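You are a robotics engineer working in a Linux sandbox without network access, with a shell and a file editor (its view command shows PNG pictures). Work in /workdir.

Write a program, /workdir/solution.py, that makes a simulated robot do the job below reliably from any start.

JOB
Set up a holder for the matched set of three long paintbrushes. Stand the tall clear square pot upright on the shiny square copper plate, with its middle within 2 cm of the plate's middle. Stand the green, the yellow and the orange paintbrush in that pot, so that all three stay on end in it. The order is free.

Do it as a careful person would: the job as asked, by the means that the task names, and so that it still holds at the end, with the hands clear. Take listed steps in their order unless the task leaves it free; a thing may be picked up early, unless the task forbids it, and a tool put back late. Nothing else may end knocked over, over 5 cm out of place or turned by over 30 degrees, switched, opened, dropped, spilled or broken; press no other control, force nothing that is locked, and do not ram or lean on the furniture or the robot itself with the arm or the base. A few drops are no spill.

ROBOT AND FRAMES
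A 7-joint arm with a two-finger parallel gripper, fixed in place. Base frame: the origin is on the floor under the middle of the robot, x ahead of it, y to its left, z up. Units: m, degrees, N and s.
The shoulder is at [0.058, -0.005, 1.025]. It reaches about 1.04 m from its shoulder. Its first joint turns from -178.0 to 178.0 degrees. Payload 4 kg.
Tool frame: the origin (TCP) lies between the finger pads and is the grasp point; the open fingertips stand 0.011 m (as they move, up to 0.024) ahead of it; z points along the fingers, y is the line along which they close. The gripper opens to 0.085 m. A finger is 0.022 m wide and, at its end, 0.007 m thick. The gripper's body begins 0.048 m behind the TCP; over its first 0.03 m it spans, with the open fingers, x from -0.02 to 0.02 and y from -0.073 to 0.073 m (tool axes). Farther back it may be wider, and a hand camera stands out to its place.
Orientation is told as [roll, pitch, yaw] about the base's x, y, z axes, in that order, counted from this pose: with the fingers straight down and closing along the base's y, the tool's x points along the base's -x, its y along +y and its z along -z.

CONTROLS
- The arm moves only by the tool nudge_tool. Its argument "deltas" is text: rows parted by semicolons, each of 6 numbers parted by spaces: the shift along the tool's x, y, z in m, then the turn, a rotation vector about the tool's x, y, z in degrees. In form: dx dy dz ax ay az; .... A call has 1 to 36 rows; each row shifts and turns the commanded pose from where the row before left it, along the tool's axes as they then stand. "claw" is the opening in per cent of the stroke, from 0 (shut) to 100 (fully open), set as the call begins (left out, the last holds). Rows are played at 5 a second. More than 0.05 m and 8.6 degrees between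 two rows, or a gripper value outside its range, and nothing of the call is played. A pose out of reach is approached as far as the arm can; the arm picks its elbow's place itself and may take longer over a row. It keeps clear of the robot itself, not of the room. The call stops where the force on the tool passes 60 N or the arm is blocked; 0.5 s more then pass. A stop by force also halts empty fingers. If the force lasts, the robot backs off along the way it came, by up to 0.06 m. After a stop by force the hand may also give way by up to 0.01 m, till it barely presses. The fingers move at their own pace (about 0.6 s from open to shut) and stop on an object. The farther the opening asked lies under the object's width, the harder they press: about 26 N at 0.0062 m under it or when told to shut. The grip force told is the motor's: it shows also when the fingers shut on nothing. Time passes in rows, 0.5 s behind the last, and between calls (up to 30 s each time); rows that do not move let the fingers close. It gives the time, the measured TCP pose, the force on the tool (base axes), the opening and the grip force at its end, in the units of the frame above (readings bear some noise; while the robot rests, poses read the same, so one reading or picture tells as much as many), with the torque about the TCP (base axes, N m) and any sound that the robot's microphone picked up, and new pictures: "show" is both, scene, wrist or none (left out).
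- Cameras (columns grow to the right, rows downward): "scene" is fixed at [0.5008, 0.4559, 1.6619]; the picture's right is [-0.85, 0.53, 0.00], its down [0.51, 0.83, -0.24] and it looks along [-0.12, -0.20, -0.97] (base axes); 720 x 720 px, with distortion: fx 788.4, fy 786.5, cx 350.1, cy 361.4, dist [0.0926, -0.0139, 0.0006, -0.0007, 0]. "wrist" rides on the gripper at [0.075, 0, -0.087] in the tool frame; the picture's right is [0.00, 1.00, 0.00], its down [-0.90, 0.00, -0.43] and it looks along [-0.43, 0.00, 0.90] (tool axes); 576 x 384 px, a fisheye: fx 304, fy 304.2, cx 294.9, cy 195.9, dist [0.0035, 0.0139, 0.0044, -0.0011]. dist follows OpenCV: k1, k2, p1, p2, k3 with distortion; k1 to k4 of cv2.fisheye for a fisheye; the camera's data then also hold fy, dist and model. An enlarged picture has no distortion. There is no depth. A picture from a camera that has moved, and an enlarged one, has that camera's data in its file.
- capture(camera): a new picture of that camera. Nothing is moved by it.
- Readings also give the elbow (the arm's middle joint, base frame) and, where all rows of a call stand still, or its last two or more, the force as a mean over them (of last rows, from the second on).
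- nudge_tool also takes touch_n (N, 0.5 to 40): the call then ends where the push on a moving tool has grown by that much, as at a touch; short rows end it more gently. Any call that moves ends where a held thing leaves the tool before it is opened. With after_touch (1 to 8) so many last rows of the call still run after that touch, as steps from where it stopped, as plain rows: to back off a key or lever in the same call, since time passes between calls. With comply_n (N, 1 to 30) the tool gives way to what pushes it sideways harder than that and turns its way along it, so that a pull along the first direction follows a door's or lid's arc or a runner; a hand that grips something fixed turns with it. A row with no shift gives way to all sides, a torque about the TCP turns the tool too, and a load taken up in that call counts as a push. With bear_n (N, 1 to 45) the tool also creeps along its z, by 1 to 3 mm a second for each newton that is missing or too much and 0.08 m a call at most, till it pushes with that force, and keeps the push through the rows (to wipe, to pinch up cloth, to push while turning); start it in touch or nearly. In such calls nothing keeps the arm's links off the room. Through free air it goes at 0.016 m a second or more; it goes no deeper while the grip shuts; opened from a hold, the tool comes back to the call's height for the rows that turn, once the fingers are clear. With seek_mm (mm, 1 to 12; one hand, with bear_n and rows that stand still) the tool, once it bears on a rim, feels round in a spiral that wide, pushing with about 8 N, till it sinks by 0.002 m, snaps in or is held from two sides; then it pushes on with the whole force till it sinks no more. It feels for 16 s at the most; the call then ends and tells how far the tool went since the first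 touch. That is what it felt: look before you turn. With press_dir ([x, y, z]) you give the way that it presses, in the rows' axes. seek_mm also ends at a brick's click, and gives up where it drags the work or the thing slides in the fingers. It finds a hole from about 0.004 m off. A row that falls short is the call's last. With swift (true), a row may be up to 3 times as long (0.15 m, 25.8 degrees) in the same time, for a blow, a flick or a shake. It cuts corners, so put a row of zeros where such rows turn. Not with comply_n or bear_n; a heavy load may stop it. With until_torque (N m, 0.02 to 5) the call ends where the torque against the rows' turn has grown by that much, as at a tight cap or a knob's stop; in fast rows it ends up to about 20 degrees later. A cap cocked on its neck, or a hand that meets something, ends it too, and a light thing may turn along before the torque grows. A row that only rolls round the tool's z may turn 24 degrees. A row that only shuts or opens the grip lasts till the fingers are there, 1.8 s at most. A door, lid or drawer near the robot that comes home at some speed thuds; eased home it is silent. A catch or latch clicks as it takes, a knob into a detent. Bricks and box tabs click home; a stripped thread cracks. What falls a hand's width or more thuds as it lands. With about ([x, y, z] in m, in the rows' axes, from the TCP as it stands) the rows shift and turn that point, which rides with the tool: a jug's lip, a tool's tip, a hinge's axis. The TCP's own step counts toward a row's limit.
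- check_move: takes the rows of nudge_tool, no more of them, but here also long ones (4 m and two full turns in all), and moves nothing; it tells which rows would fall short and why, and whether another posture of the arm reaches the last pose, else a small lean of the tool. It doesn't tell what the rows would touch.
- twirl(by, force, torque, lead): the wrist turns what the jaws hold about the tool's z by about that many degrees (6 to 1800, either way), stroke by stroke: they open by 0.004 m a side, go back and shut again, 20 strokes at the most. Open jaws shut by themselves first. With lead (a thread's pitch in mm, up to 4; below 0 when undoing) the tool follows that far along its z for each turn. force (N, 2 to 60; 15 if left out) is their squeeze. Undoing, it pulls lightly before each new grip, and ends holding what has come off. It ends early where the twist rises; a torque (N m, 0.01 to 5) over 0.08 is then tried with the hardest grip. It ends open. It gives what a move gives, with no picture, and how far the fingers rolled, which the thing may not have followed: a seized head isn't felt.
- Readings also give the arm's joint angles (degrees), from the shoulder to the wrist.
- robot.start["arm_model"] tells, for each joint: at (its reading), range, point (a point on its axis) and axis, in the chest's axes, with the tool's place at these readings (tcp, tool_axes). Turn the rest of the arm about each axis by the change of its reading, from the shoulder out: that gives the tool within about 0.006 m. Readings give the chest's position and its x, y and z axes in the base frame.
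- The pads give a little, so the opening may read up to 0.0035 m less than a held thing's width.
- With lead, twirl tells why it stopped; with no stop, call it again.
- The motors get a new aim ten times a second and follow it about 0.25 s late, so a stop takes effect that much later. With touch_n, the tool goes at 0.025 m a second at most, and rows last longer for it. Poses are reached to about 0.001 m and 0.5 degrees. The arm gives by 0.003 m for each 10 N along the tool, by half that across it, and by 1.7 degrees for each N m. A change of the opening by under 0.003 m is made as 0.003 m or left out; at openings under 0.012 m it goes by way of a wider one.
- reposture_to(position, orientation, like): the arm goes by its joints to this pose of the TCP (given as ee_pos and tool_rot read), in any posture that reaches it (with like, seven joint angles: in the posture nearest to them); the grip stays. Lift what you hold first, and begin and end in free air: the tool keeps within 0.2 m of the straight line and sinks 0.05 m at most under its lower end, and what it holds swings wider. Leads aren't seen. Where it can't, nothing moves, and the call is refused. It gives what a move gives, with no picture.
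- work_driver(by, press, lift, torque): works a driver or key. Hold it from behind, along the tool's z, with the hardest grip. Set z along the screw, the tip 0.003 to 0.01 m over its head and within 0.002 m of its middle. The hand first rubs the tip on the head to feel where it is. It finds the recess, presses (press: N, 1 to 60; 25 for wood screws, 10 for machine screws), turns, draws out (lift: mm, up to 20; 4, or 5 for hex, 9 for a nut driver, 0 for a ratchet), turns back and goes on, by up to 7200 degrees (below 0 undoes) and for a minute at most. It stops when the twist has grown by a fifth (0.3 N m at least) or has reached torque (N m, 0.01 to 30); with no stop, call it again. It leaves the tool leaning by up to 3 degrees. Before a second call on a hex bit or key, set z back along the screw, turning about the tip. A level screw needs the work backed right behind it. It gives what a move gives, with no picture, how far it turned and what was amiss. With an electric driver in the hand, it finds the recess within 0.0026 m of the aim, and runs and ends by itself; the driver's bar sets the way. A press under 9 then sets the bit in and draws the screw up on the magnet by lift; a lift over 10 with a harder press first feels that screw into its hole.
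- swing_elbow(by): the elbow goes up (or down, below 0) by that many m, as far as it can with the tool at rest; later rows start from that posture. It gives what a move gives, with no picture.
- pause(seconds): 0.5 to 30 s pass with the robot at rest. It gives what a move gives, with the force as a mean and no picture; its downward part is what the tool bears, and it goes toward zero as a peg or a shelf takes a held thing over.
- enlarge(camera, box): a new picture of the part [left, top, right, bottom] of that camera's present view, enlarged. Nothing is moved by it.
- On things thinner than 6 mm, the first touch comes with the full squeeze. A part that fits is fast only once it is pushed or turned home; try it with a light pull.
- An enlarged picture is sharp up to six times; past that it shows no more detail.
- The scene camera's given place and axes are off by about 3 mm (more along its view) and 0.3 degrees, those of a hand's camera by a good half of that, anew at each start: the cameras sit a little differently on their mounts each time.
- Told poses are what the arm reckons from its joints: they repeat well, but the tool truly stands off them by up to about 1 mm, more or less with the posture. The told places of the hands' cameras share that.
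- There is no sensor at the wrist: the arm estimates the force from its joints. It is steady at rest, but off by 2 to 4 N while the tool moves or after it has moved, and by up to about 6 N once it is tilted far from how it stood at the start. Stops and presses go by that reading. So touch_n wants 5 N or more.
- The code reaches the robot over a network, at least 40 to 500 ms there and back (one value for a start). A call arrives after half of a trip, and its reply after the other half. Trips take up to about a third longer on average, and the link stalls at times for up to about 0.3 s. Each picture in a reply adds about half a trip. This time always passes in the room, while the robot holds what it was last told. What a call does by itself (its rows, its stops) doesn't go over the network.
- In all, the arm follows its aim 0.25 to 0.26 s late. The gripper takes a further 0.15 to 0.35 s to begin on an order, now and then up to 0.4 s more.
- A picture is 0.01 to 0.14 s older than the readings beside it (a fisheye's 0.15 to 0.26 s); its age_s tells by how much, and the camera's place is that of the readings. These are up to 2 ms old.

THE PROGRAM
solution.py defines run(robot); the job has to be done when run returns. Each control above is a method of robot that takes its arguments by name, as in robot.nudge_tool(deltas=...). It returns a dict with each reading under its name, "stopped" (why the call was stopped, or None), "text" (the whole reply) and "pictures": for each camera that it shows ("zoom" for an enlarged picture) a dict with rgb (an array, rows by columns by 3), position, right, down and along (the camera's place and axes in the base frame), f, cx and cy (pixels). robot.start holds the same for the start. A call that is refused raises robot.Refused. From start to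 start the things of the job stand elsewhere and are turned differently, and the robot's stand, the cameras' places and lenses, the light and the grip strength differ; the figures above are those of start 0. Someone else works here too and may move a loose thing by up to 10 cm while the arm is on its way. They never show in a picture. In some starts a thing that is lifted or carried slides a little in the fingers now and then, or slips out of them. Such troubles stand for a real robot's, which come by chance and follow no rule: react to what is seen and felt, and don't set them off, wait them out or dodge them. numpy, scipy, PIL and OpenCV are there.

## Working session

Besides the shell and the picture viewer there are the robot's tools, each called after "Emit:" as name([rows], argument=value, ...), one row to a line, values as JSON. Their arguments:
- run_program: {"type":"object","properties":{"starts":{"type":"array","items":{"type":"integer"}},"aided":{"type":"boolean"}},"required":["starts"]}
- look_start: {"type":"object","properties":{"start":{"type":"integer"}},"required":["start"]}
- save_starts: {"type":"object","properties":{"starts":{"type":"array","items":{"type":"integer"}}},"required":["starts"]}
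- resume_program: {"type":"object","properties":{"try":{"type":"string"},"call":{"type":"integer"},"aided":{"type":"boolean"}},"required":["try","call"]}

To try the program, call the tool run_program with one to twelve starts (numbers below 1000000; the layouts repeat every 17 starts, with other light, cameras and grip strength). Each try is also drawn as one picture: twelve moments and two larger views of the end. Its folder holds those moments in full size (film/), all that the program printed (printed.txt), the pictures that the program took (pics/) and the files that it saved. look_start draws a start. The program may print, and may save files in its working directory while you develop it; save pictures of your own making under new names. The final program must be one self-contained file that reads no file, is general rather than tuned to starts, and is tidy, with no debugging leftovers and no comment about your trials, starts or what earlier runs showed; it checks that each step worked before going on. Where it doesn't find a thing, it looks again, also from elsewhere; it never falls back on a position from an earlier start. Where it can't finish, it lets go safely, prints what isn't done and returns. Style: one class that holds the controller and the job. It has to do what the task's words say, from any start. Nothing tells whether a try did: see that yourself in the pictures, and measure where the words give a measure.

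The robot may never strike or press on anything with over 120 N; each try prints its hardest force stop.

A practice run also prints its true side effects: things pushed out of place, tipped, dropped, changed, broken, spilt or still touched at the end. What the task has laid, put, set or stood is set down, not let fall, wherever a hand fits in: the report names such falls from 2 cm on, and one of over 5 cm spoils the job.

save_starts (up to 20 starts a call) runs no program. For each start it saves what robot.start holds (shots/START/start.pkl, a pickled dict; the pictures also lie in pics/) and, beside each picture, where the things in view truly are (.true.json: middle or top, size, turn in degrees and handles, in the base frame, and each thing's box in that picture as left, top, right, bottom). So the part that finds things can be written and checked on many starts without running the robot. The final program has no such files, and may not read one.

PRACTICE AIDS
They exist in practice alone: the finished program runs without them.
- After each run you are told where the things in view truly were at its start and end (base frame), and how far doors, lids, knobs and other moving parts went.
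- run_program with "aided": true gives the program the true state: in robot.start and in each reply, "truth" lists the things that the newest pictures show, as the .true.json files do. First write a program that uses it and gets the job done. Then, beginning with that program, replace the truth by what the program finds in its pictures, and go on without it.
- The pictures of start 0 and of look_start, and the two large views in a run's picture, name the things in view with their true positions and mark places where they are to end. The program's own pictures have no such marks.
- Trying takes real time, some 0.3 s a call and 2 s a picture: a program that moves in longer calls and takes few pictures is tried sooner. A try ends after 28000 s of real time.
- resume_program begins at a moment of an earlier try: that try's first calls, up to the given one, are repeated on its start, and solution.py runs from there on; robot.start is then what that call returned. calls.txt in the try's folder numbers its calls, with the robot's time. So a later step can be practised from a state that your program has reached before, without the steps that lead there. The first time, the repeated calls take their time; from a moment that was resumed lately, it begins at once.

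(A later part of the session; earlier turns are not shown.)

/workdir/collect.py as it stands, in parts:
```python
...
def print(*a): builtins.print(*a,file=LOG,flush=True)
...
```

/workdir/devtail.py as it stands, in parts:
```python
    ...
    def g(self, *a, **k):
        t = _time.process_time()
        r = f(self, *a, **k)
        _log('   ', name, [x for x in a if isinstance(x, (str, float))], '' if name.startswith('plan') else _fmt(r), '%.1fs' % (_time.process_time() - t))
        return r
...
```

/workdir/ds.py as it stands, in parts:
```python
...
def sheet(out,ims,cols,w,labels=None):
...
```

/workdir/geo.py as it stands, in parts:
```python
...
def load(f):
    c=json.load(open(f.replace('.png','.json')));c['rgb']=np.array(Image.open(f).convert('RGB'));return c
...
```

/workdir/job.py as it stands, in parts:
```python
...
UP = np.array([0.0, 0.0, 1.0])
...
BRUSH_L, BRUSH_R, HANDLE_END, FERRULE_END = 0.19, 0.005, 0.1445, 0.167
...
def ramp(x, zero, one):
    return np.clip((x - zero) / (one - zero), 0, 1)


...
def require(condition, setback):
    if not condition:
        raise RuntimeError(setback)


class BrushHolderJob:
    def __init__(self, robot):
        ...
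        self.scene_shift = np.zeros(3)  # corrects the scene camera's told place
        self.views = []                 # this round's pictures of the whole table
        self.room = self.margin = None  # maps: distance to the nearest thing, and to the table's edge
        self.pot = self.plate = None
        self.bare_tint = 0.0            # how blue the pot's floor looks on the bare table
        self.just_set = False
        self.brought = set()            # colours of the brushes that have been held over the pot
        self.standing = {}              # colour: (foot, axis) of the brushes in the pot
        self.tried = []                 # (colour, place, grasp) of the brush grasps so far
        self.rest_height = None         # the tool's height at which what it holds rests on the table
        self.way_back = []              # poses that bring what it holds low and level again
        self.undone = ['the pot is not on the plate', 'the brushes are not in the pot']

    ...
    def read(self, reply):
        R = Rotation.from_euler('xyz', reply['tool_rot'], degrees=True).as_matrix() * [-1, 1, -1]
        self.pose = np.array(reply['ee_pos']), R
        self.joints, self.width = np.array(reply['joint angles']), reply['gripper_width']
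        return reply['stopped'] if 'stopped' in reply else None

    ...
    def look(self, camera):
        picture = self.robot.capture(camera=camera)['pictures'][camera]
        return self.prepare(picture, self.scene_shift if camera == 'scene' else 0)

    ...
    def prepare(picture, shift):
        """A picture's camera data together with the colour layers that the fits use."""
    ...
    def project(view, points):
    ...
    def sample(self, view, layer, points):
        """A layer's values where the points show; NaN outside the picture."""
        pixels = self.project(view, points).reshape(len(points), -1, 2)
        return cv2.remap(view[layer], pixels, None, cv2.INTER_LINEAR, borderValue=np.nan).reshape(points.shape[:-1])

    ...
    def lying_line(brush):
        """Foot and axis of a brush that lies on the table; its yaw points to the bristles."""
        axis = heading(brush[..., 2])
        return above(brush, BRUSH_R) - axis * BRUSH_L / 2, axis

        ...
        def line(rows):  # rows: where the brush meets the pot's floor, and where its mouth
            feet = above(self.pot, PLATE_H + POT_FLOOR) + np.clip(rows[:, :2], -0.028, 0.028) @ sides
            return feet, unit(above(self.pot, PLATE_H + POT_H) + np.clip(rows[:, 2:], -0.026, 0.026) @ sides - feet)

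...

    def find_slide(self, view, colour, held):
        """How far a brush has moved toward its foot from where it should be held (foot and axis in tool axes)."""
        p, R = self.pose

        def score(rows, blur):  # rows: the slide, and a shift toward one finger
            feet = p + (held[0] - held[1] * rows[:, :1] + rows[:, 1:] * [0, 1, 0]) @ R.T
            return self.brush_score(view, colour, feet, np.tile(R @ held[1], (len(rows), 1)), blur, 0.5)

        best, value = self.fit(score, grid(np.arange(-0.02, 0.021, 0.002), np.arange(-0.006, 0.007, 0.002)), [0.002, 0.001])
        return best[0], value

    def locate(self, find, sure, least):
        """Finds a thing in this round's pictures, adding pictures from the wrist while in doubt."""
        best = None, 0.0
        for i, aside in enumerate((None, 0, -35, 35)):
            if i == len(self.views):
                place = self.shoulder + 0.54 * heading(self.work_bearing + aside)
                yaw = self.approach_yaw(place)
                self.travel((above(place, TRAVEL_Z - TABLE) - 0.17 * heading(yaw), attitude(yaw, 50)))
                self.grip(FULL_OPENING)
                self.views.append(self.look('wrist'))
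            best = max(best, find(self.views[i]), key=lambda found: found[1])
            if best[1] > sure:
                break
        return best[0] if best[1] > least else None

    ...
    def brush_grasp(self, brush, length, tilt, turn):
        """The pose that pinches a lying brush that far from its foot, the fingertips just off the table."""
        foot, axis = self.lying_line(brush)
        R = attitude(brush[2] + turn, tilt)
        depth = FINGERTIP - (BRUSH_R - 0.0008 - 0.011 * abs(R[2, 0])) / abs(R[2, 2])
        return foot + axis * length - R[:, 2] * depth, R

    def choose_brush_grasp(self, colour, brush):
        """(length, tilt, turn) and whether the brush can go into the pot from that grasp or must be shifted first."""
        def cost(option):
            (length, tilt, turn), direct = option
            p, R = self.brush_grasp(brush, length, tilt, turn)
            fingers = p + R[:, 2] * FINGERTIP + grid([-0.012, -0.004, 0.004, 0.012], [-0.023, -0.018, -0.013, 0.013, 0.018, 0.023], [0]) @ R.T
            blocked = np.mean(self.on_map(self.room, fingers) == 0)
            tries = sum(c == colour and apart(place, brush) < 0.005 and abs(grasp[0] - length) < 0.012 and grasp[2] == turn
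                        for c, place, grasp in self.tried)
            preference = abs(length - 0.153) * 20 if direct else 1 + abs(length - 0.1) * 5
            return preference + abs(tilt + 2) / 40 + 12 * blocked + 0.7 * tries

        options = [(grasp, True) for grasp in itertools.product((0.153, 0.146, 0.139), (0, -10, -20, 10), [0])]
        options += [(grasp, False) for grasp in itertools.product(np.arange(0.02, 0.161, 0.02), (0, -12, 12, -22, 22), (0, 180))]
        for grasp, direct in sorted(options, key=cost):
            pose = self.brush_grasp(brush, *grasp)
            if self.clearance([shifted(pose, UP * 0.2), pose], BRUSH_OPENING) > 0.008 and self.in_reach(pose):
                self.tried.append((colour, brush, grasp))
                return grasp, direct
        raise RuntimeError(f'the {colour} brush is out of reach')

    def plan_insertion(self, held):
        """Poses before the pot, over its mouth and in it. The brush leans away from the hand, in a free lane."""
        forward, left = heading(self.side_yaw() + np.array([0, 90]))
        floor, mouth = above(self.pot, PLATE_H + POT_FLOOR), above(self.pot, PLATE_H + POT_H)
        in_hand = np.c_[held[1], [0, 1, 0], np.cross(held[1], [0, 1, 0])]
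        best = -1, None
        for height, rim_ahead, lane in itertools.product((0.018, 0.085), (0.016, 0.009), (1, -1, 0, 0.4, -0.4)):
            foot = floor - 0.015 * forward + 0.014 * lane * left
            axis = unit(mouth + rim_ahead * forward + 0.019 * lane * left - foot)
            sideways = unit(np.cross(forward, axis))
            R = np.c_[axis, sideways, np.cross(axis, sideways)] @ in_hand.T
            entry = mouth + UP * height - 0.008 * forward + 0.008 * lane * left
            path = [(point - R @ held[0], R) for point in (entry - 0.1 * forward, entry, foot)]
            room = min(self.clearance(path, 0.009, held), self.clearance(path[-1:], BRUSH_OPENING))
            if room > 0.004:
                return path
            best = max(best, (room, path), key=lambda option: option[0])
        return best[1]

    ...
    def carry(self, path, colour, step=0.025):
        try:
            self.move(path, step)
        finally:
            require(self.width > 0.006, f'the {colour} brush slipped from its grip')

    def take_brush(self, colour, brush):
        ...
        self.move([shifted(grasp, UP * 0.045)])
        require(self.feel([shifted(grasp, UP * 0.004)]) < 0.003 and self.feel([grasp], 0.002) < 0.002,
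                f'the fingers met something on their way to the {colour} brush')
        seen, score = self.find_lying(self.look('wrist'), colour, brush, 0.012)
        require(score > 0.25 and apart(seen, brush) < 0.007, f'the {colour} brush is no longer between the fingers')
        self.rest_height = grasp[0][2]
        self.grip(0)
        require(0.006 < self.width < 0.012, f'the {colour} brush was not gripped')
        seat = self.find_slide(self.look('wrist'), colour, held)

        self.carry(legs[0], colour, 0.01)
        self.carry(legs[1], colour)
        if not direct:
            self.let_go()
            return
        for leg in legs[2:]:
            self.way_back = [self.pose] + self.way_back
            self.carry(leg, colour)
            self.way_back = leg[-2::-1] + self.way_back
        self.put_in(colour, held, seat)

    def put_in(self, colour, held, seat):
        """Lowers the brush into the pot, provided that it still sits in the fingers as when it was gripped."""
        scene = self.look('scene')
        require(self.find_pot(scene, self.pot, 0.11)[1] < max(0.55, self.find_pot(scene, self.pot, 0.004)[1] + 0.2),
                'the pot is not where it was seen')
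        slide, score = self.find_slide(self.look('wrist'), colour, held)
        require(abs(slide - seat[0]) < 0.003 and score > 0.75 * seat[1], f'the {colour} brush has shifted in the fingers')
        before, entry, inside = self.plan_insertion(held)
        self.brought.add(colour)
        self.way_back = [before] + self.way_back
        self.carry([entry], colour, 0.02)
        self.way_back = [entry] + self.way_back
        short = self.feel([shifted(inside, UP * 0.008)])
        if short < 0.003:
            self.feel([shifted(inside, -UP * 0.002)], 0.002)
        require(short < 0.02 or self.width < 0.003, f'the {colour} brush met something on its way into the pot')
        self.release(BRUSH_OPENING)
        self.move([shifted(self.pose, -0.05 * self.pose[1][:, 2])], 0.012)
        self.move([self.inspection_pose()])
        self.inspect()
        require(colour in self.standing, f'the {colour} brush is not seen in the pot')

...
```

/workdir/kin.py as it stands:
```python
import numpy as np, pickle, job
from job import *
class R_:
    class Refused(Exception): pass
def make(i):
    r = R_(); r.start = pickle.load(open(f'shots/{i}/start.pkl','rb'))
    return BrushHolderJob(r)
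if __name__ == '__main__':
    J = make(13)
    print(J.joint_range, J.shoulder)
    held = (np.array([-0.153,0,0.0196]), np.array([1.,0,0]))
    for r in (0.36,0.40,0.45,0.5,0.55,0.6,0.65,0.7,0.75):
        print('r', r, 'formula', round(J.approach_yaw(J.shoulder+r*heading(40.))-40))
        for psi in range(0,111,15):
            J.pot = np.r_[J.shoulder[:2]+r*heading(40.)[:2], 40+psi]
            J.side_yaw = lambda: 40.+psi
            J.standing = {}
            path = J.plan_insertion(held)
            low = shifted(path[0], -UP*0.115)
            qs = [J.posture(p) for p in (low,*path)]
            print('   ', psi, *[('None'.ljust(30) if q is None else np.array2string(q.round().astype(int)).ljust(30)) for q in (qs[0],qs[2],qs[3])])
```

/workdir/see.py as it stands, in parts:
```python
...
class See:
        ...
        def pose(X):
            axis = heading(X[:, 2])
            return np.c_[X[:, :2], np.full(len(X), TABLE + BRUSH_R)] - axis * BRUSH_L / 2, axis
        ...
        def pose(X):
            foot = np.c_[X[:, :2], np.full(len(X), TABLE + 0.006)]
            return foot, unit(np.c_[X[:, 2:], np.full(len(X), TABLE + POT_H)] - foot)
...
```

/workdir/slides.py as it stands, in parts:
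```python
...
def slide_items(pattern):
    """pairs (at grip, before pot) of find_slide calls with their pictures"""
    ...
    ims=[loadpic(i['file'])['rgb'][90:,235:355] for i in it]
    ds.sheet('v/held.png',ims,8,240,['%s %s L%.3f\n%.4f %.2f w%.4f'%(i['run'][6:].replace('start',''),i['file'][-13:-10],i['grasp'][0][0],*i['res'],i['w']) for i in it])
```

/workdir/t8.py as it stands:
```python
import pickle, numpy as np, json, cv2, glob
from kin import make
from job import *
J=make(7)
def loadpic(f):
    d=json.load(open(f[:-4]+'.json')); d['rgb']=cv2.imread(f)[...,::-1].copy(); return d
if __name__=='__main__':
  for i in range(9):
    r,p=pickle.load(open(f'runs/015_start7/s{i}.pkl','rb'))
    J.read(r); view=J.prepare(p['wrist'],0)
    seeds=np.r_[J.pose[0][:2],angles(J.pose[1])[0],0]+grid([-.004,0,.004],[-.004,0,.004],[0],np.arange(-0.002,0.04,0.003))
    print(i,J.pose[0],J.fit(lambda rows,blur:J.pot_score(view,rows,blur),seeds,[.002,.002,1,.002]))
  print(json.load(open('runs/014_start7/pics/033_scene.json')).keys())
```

View /workdir/v/held15.png

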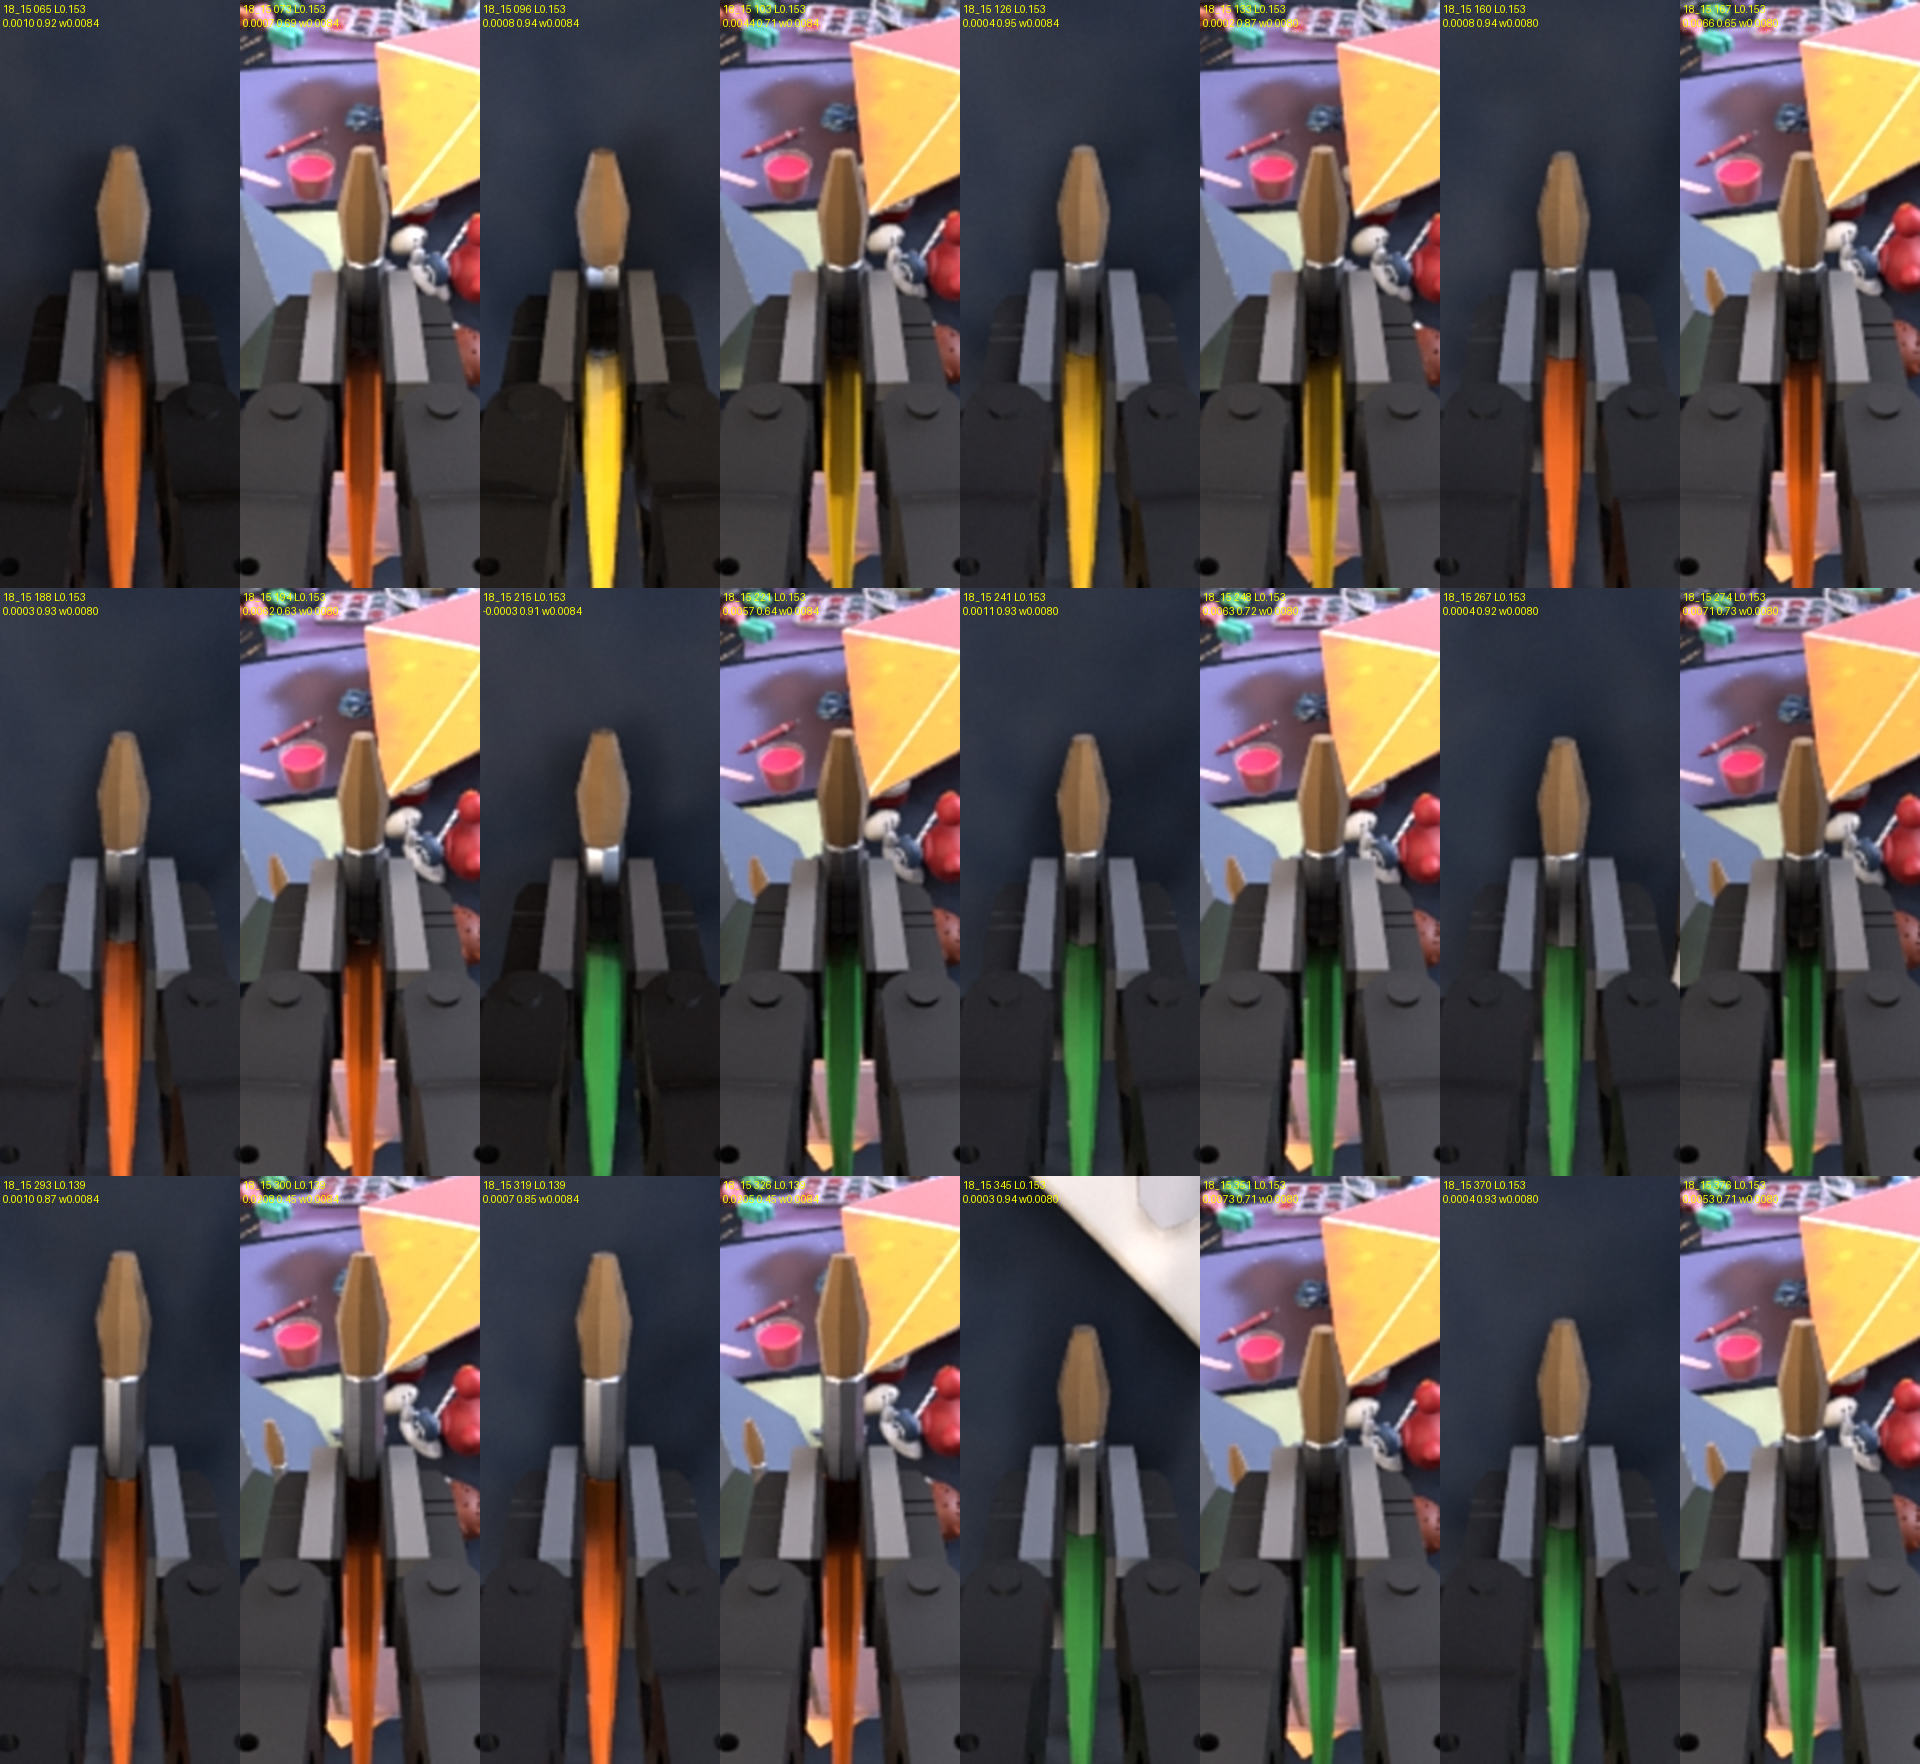

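```bash
cd /workdir && cat > t24.py <<'EOF'
from slides import *
import ds, pickle
it=slide_items('runs/01[789]_start*')
pairs=[(a,b) for a,b in zip(it,it[1:]) if a['low'] and not b['low'] and a['run']==b['run']]
pickle.dump(pairs,open('slidepairs.pkl','wb')); print(len(pairs))
ims=[];lab=[]
for k,(a,b) in enumerate(pairs):
    if a['run'].endswith('018_start15'): continue
    A,B=loadpic(a['file']),loadpic(b['file']); c=int(A['cx'])
    ims.append(np.hstack([A['rgb'][110:,c-24:c+24],B['rgb'][110:,c-24:c+24]]))
    lab.append('%d %s\n%.1f w%.1f>%.1f'%(k,a['run'][6:].replace('start',''),1000*(b['res'][0]-a['res'][0]),a['w']*1e3,b['w']*1e3))
ds.sheet('v/held.png',ims,15,128,lab)
EOF
python3 t24.py
```

```text
56
```

View /workdir/v/held.png

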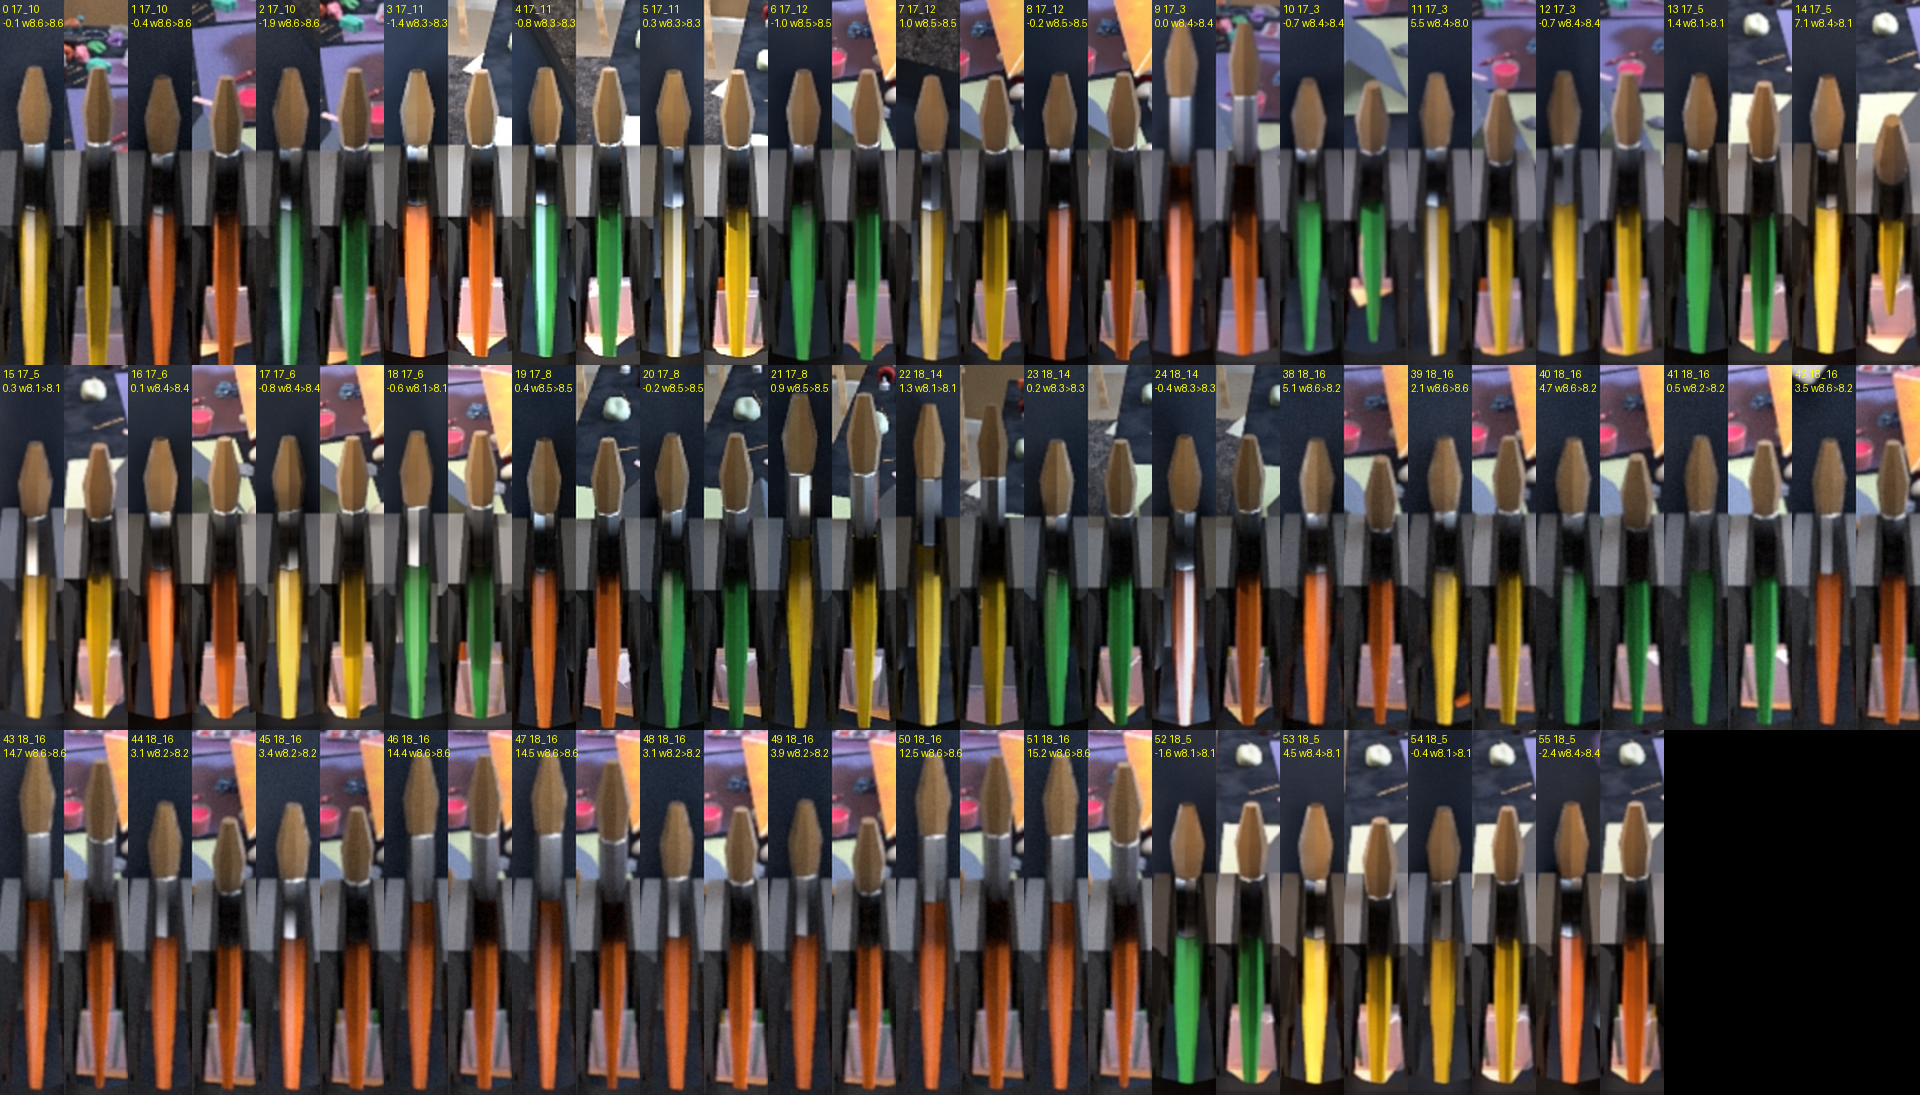

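```bash
cd /workdir && python3 - <<'EOF'
s=open('/workdir/job.py').read()
old=s[s.index("    def find_slide("):s.index("    def locate(")]
new='''    def find_ends(self, view, colour, held):
        """Where the bristles of a held brush begin and where its handle is last seen, along the line (foot and axis
        in tool axes) in which it was gripped. A slide moves the first; a swing in the fingers shortens the handle."""
        p, R = self.pose
        s, across = np.arange(-0.02, BRUSH_L, 0.001), np.arange(-9, 10)[:, None] * [0, 0.001, 0]
        points = p + (held[0] + held[1] * s[:, None, None] + across) @ R.T
        tan, paint = (np.nan_to_num(self.sample(view, layer, points)) for layer in ('bristle', colour))
        rise = np.convolve(ramp(tan[:, 7:12].mean(1), 0.05, 0.12), [1, 1, 1, 1, 0, -1, -1, -1, -1], 'same')
        shown = ramp(paint[:, 5:14].max(1) - paint[:, [0, -1]].min(1), 0.03, 0.1)
        return np.array([s[np.argmax(rise * (np.abs(s - FERRULE_END + 0.006) < 0.012))],
                         s[np.argmin(np.cumsum(shown - 0.5)[s < HANDLE_END])]])

'''
s=s.replace(old,new)
open('/workdir/job.py','w').write(s)
EOF
cat > t25.py <<'EOF'
from slides import *
from kin import make
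import ds, pickle
J=make(0)
pairs=pickle.load(open('slidepairs.pkl','rb'))
ims=[];lab=[]
for k,(a,b) in enumerate(pairs):
    brush=np.array([0.5,0.3,0.]); g=J.brush_grasp(brush,*a['grasp'][0]); foot,axis=J.lying_line(brush)
    held=(foot-g[0])@g[1],axis@g[1]
    r=[];im=[]
    for x in (a,b):
        v=J.prepare(loadpic(x['file']),0)
        # tool pose from the camera's own data
        y=np.array(v['right']); al=np.array(v['along']); dn=np.array(v['down'])
        R=x['R']; J.pose=(x['p'],R)
        R2=np.c_[-0.9*dn-0.43*al,y,-0.43*dn+0.9*al]; R2=Rotation.from_matrix(R2).as_matrix()
        if np.degrees(Rotation.from_matrix(R.T@R2).magnitude())<1.2: J.pose=(x['p'],R2)
        e=J.find_ends(v,x['colour'],held); r.append(e)
        I=v['rgb'].copy()
        for q in J.project(v,J.pose[0]+(held[0]+held[1]*e[:,None])@J.pose[1].T):
            cv2.line(I,(int(q[0])-20,int(q[1])),(int(q[0])+20,int(q[1])),(0,255,255),1)
        c=int(v['cx']); im.append(I[110:,c-24:c+24])
    d=(r[1]-r[0])*1e3
    print(k,a['run'][6:],a['colour'],a['grasp'][0],(r[0]*1e3).round(),d.round())
    ims.append(np.hstack(im)); lab.append('%d %s\n%.0f %.0f'%(k,a['run'][6:].replace('start',''),*d))
ds.sheet('v/held.png',ims,19,100,lab)
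EOF
python3 t25.py
```

```text
0 17_start10 yellow (0.153, 10, 0) [166.  62.] [0. 0.]
1 17_start10 orange (0.153, 0, 0) [165.  39.] [0. 0.]
2 17_start10 green (0.153, 0, 0) [165.  37.] [2. 3.]
3 17_start11 orange (0.153, 0, 0) [166.  40.] [1. 4.]
4 17_start11 green (0.153, 0, 0) [166.  42.] [2. 3.]
5 17_start11 yellow (0.153, 0, 0) [166.  43.] [0. 1.]
6 17_start12 green (0.153, 0, 0) [167.  40.] [0. 0.]
7 17_start12 yellow (0.153, 0, 0) [165.  41.] [ 0. -1.]
8 17_start12 orange (0.153, 0, 0) [166.  39.] [1. 1.]
9 17_start3 orange (0.139, 10, 0) [167.  51.] [1. 1.]
10 17_start3 green (0.153, -10, 0) [166.   1.] [ 2. 16.]
11 17_start3 yellow (0.153, 0, 0) [167.  47.] [-4. -2.]
12 17_start3 yellow (0.153, 0, 0) [167.  43.] [3. 2.]
13 17_start5 green (0.153, 0, 0) [166.  48.] [-3.  2.]
14 17_start5 yellow (0.153, 0, 0) [165.  47.] [-10.  38.]
15 17_start5 yellow (0.153, 0, 0) [166.  49.] [-1.  1.]
16 17_start6 orange (0.153, 0, 0) [166.  46.] [-1. -1.]
17 17_start6 yellow (0.153, 0, 0) [167.  46.] [-1.  0.]
18 17_start6 green (0.153, 0, 0) [167.  46.] [ 0. -1.]
19 17_start8 orange (0.153, 0, 0) [166.  38.] [ 0. -2.]
20 17_start8 green (0.153, 0, 0) [167.  37.] [0. 0.]
21 17_start8 yellow (0.139, 0, 0) [166.  24.] [-1. -1.]
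22 18_start14 yellow (0.146, 10, 0) [168.  55.] [1. 1.]
23 18_start14 green (0.153, 0, 0) [166.  40.] [0. 1.]
24 18_start14 orange (0.153, 0, 0) [166.  42.] [ 1. -3.]
25 18_start15 orange (0.153, 0, 0) [165.  37.] [0. 1.]
26 18_start15 yellow (0.153, 0, 0) [165.  37.] [0. 1.]
27 18_start15 yellow (0.153, 0, 0) [166.  38.] [-1.  0.]
28 18_start15 orange (0.153, 0, 0) [165.  38.] [-1.  0.]
29 18_start15 orange (0.153, 0, 0) [166.  38.] [-1. -1.]
30 18_start15 green (0.153, 0, 0) [166.  38.] [ 0. -1.]
31 18_start15 green (0.153, 0, 0) [165.  37.] [0. 1.]
32 18_start15 green (0.153, 0, 0) [165.  38.] [-1.  0.]
33 18_start15 orange (0.139, 0, 0) [165.  24.] [0. 0.]
34 18_start15 orange (0.139, 0, 0) [165.  24.] [0. 0.]
35 18_start15 green (0.153, 0, 0) [165.  38.] [-1.  0.]
36 18_start15 green (0.153, 0, 0) [166.  38.] [ 0. -1.]
37 18_start15 green (0.153, 0, 0) [166.  38.] [-1. -1.]
38 18_start16 orange (0.153, 0, 0) [166.  39.] [-5.  0.]
39 18_start16 yellow (0.153, 0, 0) [166.  39.] [1. 1.]
40 18_start16 green (0.153, 0, 0) [166.  40.] [-5.  1.]
41 18_start16 green (0.153, 0, 0) [166.  40.] [-1.  0.]
42 18_start16 orange (0.153, 0, 0) [165.  40.] [0. 0.]
43 18_start16 orange (0.139, 0, 0) [166.  26.] [-1.  2.]
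44 18_start16 orange (0.153, 0, 0) [165.  39.] [-3.  2.]
45 18_start16 orange (0.153, 0, 0) [165.  40.] [0. 0.]
46 18_start16 orange (0.139, 0, 0) [166.  26.] [1. 0.]
47 18_start16 orange (0.139, 0, 0) [166.  26.] [-1.  0.]
48 18_start16 orange (0.153, 0, 0) [166.  40.] [-1.  0.]
49 18_start16 orange (0.153, 0, 0) [167.  40.] [-5.  0.]
50 18_start16 orange (0.139, 0, 0) [166.  26.] [0. 0.]
51 18_start16 orange (0.139, 0, 0) [165.  25.] [-2.  3.]
52 18_start5 green (0.153, 0, 0) [166.  47.] [1. 4.]
53 18_start5 yellow (0.153, 0, 0) [166.  47.] [-5.  3.]
54 18_start5 yellow (0.153, 0, 0) [166.  49.] [0. 1.]
55 18_start5 orange (0.153, 0, 0) [166.  46.] [1. 3.]
```

View /workdir/v/held.png

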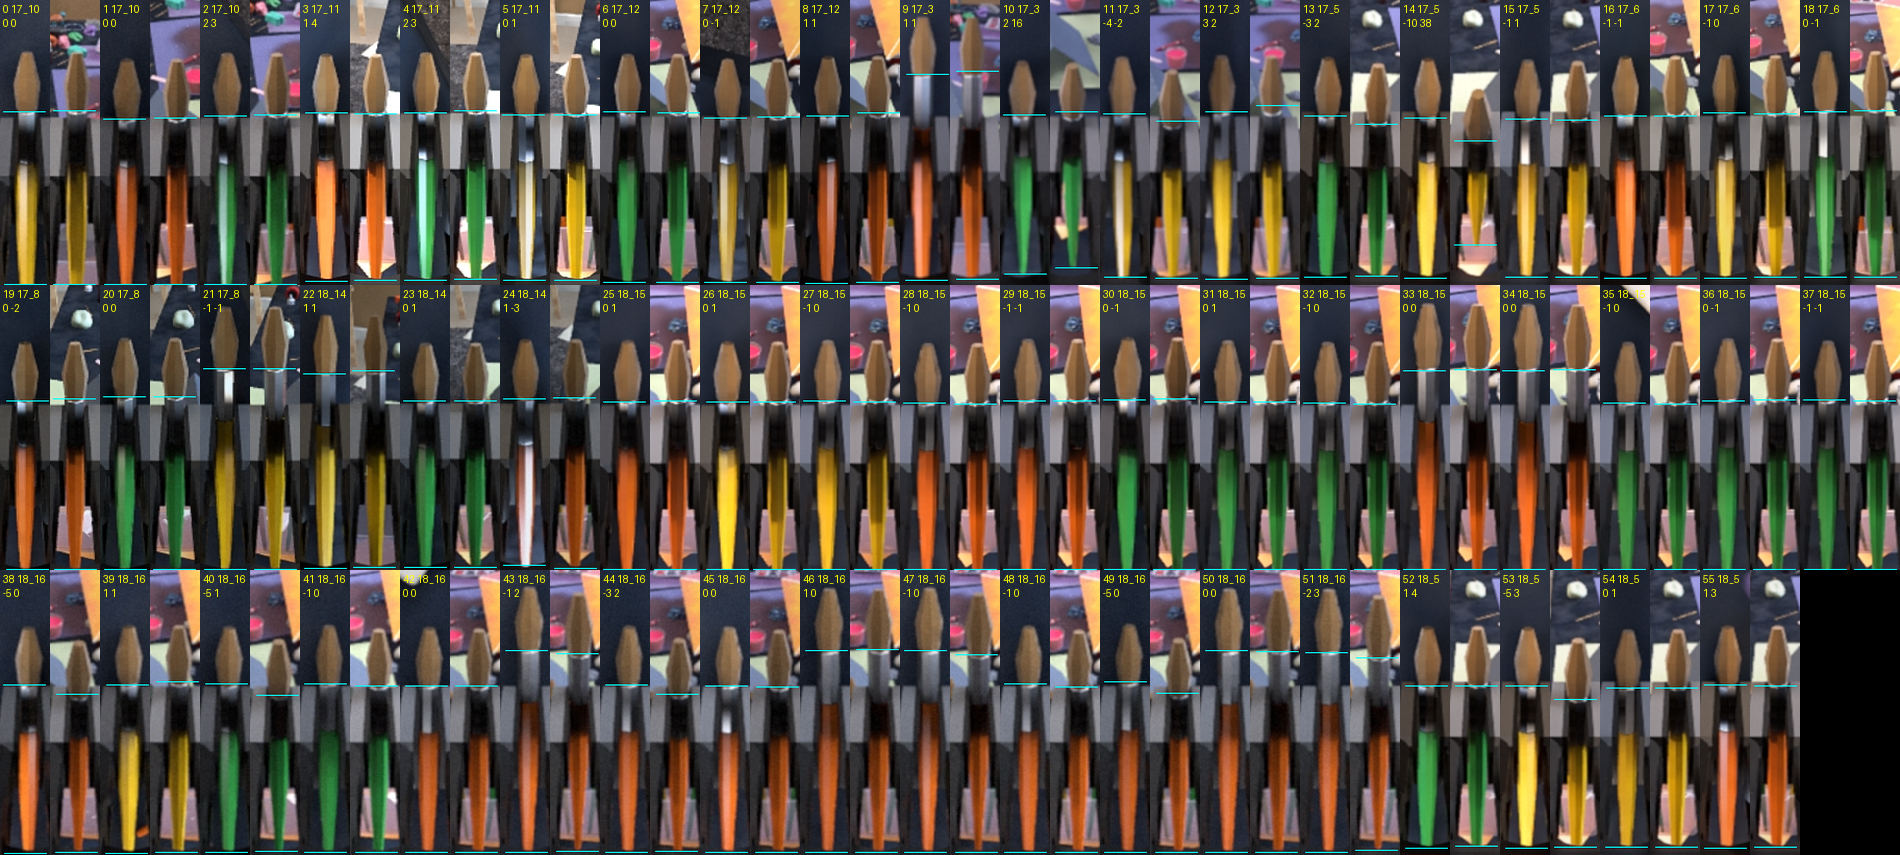

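```bash
cd /workdir && python3 - <<'EOF'
s=open('/workdir/job.py').read()
def rep(a,b):
    global s
    assert s.count(a)==1,a
    s=s.replace(a,b)
rep('''        seat = self.find_slide(self.look('wrist'), colour, held)

        self.carry(legs[0], colour, 0.01)
        self.carry(legs[1], colour)
''','''        ends = self.find_ends(self.look('wrist'), colour, held)

        self.carry(legs[0], colour, 0.01)
        self.carry(legs[1], colour)
        self.tried = [attempt for attempt in self.tried if attempt[0] != colour]
''')
rep("self.put_in(colour, held, seat)","self.put_in(colour, held, ends)")
rep('''    def put_in(self, colour, held, seat):
        """Lowers the brush into the pot, provided that it still sits in the fingers as when it was gripped."""
''','''    def put_in(self, colour, held, ends):
        """Lowers the brush into the pot, provided that it still sits in the fingers much as when it was gripped."""
''')
rep('''        slide, score = self.find_slide(self.look('wrist'), colour, held)
        require(abs(slide - seat[0]) < 0.003 and score > 0.75 * seat[1], f'the {colour} brush has shifted in the fingers')
        before, entry, inside = self.plan_insertion(held)
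''','''        slide, shortening = self.find_ends(self.look('wrist'), colour, held) - ends
        require(abs(slide) < 0.0085 and shortening < 0.0085, f'the {colour} brush has shifted in the fingers')
        before, entry, inside = self.plan_insertion((held[0] + held[1] * slide, held[1]))
''')
rep("itertools.product((0.153, 0.146, 0.139), (0, -10, -20, 10), [0])","itertools.product((0.153, 0.146, 0.139), (0, -10, -20), [0])")
rep("itertools.product((0.018, 0.085), (0.016, 0.009)","itertools.product((0.02, 0.085), (0.016, 0.009)")
rep("entry = mouth + UP * height - 0.008 * forward","entry = mouth + UP * height - 0.011 * forward")
rep("# (colour, place, grasp) of the brush grasps so far","# (colour, place, grasp) of the brush grasps that came to nothing")
open('/workdir/job.py','w').write(s)
EOF
sed -i 's/find_slide/find_ends/' devtail.py; cat job.py devtail.py > solution.py; grep -n "def put_in" -A24 job.py
```

```text
820:    def put_in(self, colour, held, ends):
821-        """Lowers the brush into the pot, provided that it still sits in the fingers much as when it was gripped."""
822-        scene = self.look('scene')
823-        require(self.find_pot(scene, self.pot, 0.11)[1] < max(0.55, self.find_pot(scene, self.pot, 0.004)[1] + 0.2),
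824-                'the pot is not where it was seen')
825-        slide, shortening = self.find_ends(self.look('wrist'), colour, held) - ends
826-        require(abs(slide) < 0.0085 and shortening < 0.0085, f'the {colour} brush has shifted in the fingers')
827-        before, entry, inside = self.plan_insertion((held[0] + held[1] * slide, held[1]))
828-        self.brought.add(colour)
829-        self.way_back = [before] + self.way_back
830-        self.carry([entry], colour, 0.02)
831-        self.way_back = [entry] + self.way_back
832-        short = self.feel([shifted(inside, UP * 0.008)])
833-        if short < 0.003:
834-            self.feel([shifted(inside, -UP * 0.002)], 0.002)
835-        require(short < 0.02 or self.width < 0.003, f'the {colour} brush met something on its way into the pot')
836-        self.release(BRUSH_OPENING)
837-        self.move([shifted(self.pose, -0.05 * self.pose[1][:, 2])], 0.012)
838-        self.move([self.inspection_pose()])
839-        self.inspect()
840-        require(colour in self.standing, f'the {colour} brush is not seen in the pot')
841-
842-    # ------------------------------------------------------------------ the job
843-
844-    def next_step(self):
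```

Emit:
run_program(starts=[15,16,22,20])

```text
start 15: the program ran to its end; ended at 329 s after 167 calls; force stops 0; side effects: none; picture: runs/019_start15/film.png
truly, at the start (base frame, m): clear brush pot middle [0.5, 0.514, 0.779], turned -141.0 degrees; copper plate middle [0.364, 0.5, 0.721], turned 159.0 degrees; paintbrush middle [0.62, 0.134, 0.725], turned 149.0 degrees; clear pot top [0.5, 0.514, 0.724], turned -141.0 degrees; paintbrush middle [0.401, 0.243, 0.725], turned -42.0 degrees; paintbrush middle [0.511, 0.363, 0.725], turned 146.0 degrees; folded card middle [0.208, 0.581, 0.767], turned -33.0 degrees; green paper middle [0.177, 0.601, 0.72], its own corners [[0.027, 0.597, 0.72], [0.159, 0.452, 0.72], [0.326, 0.605, 0.72], [0.194, 0.75, 0.72]], 100% lying open; dry clay piece middle [0.312, 0.613, 0.73], turned -95.0 degrees; crumpled tissue middle [0.242, 0.678, 0.726], turned 31.0 degrees; spatula middle [0.072, 0.717, 0.721], turned 10.0 degrees; slime cup middle [0.131, 0.737, 0.737], turned -45.0 degrees; toothpick middle [0.007, 0.714, 0.721], turned -107.0 degrees; clay snail middle [0.29, 0.703, 0.738], turned 155.0 degrees; dry clay piece middle [0.25, 0.731, 0.728], turned -95.0 degrees; clay hedgehog middle [0.354, 0.649, 0.733], turned 145.0 degrees
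truly, at the end (base frame, m): clear brush pot middle [0.364, 0.502, 0.781], turned -144.0 degrees; copper plate middle [0.364, 0.5, 0.721], turned 159.0 degrees; paintbrush middle [0.356, 0.511, 0.812], turned 123.0 degrees; clear pot top [0.364, 0.502, 0.726], turned -144.0 degrees; paintbrush middle [0.374, 0.524, 0.812], turned 114.0 degrees; paintbrush middle [0.339, 0.499, 0.812], turned 141.0 degrees
Setback: the orange brush is no longer between the fingers.
Done: the pot stands on the plate with the three brushes in it.

start 16: the program ran to its end; ended at 232 s after 132 calls; force stops 0; side effects: none; picture: runs/019_start16/film.png
truly, at the start (base frame, m): clear brush pot middle [0.56, 0.642, 0.779], turned 55.0 degrees; copper plate middle [0.376, 0.451, 0.721], turned 118.0 degrees; paintbrush middle [0.513, 0.115, 0.725], turned 122.0 degrees; clear pot top [0.56, 0.642, 0.724], turned 55.0 degrees; paintbrush middle [0.51, 0.217, 0.725], turned 136.0 degrees; paintbrush middle [0.554, 0.263, 0.725], turned -29.0 degrees; scratch art board middle [0.779, 0.27, 0.721], turned -45.0 degrees; blank plywood gift tag middle [0.892, 0.14, 0.721], turned -45.0 degrees
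truly, at the end (base frame, m): clear brush pot middle [0.377, 0.451, 0.781], turned 33.0 degrees; copper plate middle [0.376, 0.451, 0.721], turned 118.0 degrees; paintbrush middle [0.367, 0.47, 0.819], turned 125.0 degrees; clear pot top [0.377, 0.451, 0.726], turned 33.0 degrees; paintbrush middle [0.389, 0.474, 0.812], turned 111.0 degrees; paintbrush middle [0.346, 0.456, 0.819], turned 152.0 degrees
Done: the pot stands on the plate with the three brushes in it.

start 22: the program ran to its end; ended at 311 s after 145 calls; force stops 0; side effects: none; picture: runs/019_start22/film.png
truly, at the start (base frame, m): clear brush pot middle [0.37, 0.547, 0.779], turned 159.0 degrees; copper plate middle [0.321, 0.406, 0.721], turned 7.0 degrees; paintbrush middle [0.504, 0.42, 0.724], turned -37.0 degrees; clear pot top [0.37, 0.547, 0.724], turned 159.0 degrees; paintbrush middle [0.486, 0.219, 0.725], turned -38.0 degrees; paintbrush middle [0.714, 0.296, 0.725], turned -60.0 degrees
truly, at the end (base frame, m): clear brush pot middle [0.32, 0.406, 0.781], turned 132.0 degrees; copper plate middle [0.321, 0.406, 0.721], turned 7.0 degrees; paintbrush middle [0.328, 0.429, 0.812], turned 122.0 degrees; clear pot top [0.32, 0.406, 0.726], turned 132.0 degrees; paintbrush middle [0.297, 0.402, 0.812], turned 141.0 degrees; paintbrush middle [0.312, 0.415, 0.812], turned 131.0 degrees
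Setback: the green brush is no longer between the fingers.
Done: the pot stands on the plate with the three brushes in it.

start 20: the program ran to its end; ended at 261 s after 151 calls; force stops 0; side effects: none; picture: runs/019_start20/film.png
truly, at the start (base frame, m): clear brush pot middle [0.277, 0.355, 0.779], turned -134.0 degrees; copper plate middle [0.339, 0.414, 0.721], turned -112.0 degrees; paintbrush middle [0.287, 0.259, 0.725], turned -43.0 degrees; clear pot top [0.277, 0.355, 0.724], turned -134.0 degrees; paintbrush middle [0.582, 0.138, 0.725], turned -86.0 degrees; paintbrush middle [0.469, 0.305, 0.725], turned 123.0 degrees; wet plaster plaque middle [0.53, 0.437, 0.724], turned -45.0 degrees; folded card middle [0.137, 0.581, 0.767], turned -33.0 degrees; dry clay piece middle [0.242, 0.613, 0.73], turned -95.0 degrees; clay hedgehog middle [0.283, 0.649, 0.733], turned 145.0 degrees; puff paint bottle lid middle [0.406, 0.686, 0.778], turned -45.0 degrees; clay scraper middle [0.338, 0.658, 0.722], turned -83.0 degrees; green paper middle [0.106, 0.601, 0.72], its own corners [[-0.044, 0.597, 0.72], [0.088, 0.452, 0.72], [0.256, 0.605, 0.72], [0.124, 0.75, 0.72]], 100% lying open; rainbow picture disc middle [0.621, 0.426, 0.721], turned -45.0 degrees; dry clay piece middle [0.304, 0.68, 0.729], turned -95.0 degrees
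truly, at the end (base frame, m): clear brush pot middle [0.34, 0.416, 0.781], turned -140.0 degrees; copper plate middle [0.339, 0.414, 0.721], turned -112.0 degrees; paintbrush middle [0.316, 0.411, 0.811], turned 149.0 degrees; clear pot top [0.34, 0.416, 0.726], turned -140.0 degrees; paintbrush middle [0.334, 0.426, 0.812], turned 130.0 degrees; paintbrush middle [0.348, 0.439, 0.812], turned 119.0 degrees
Done: the pot stands on the plate with the three brushes in it.
```

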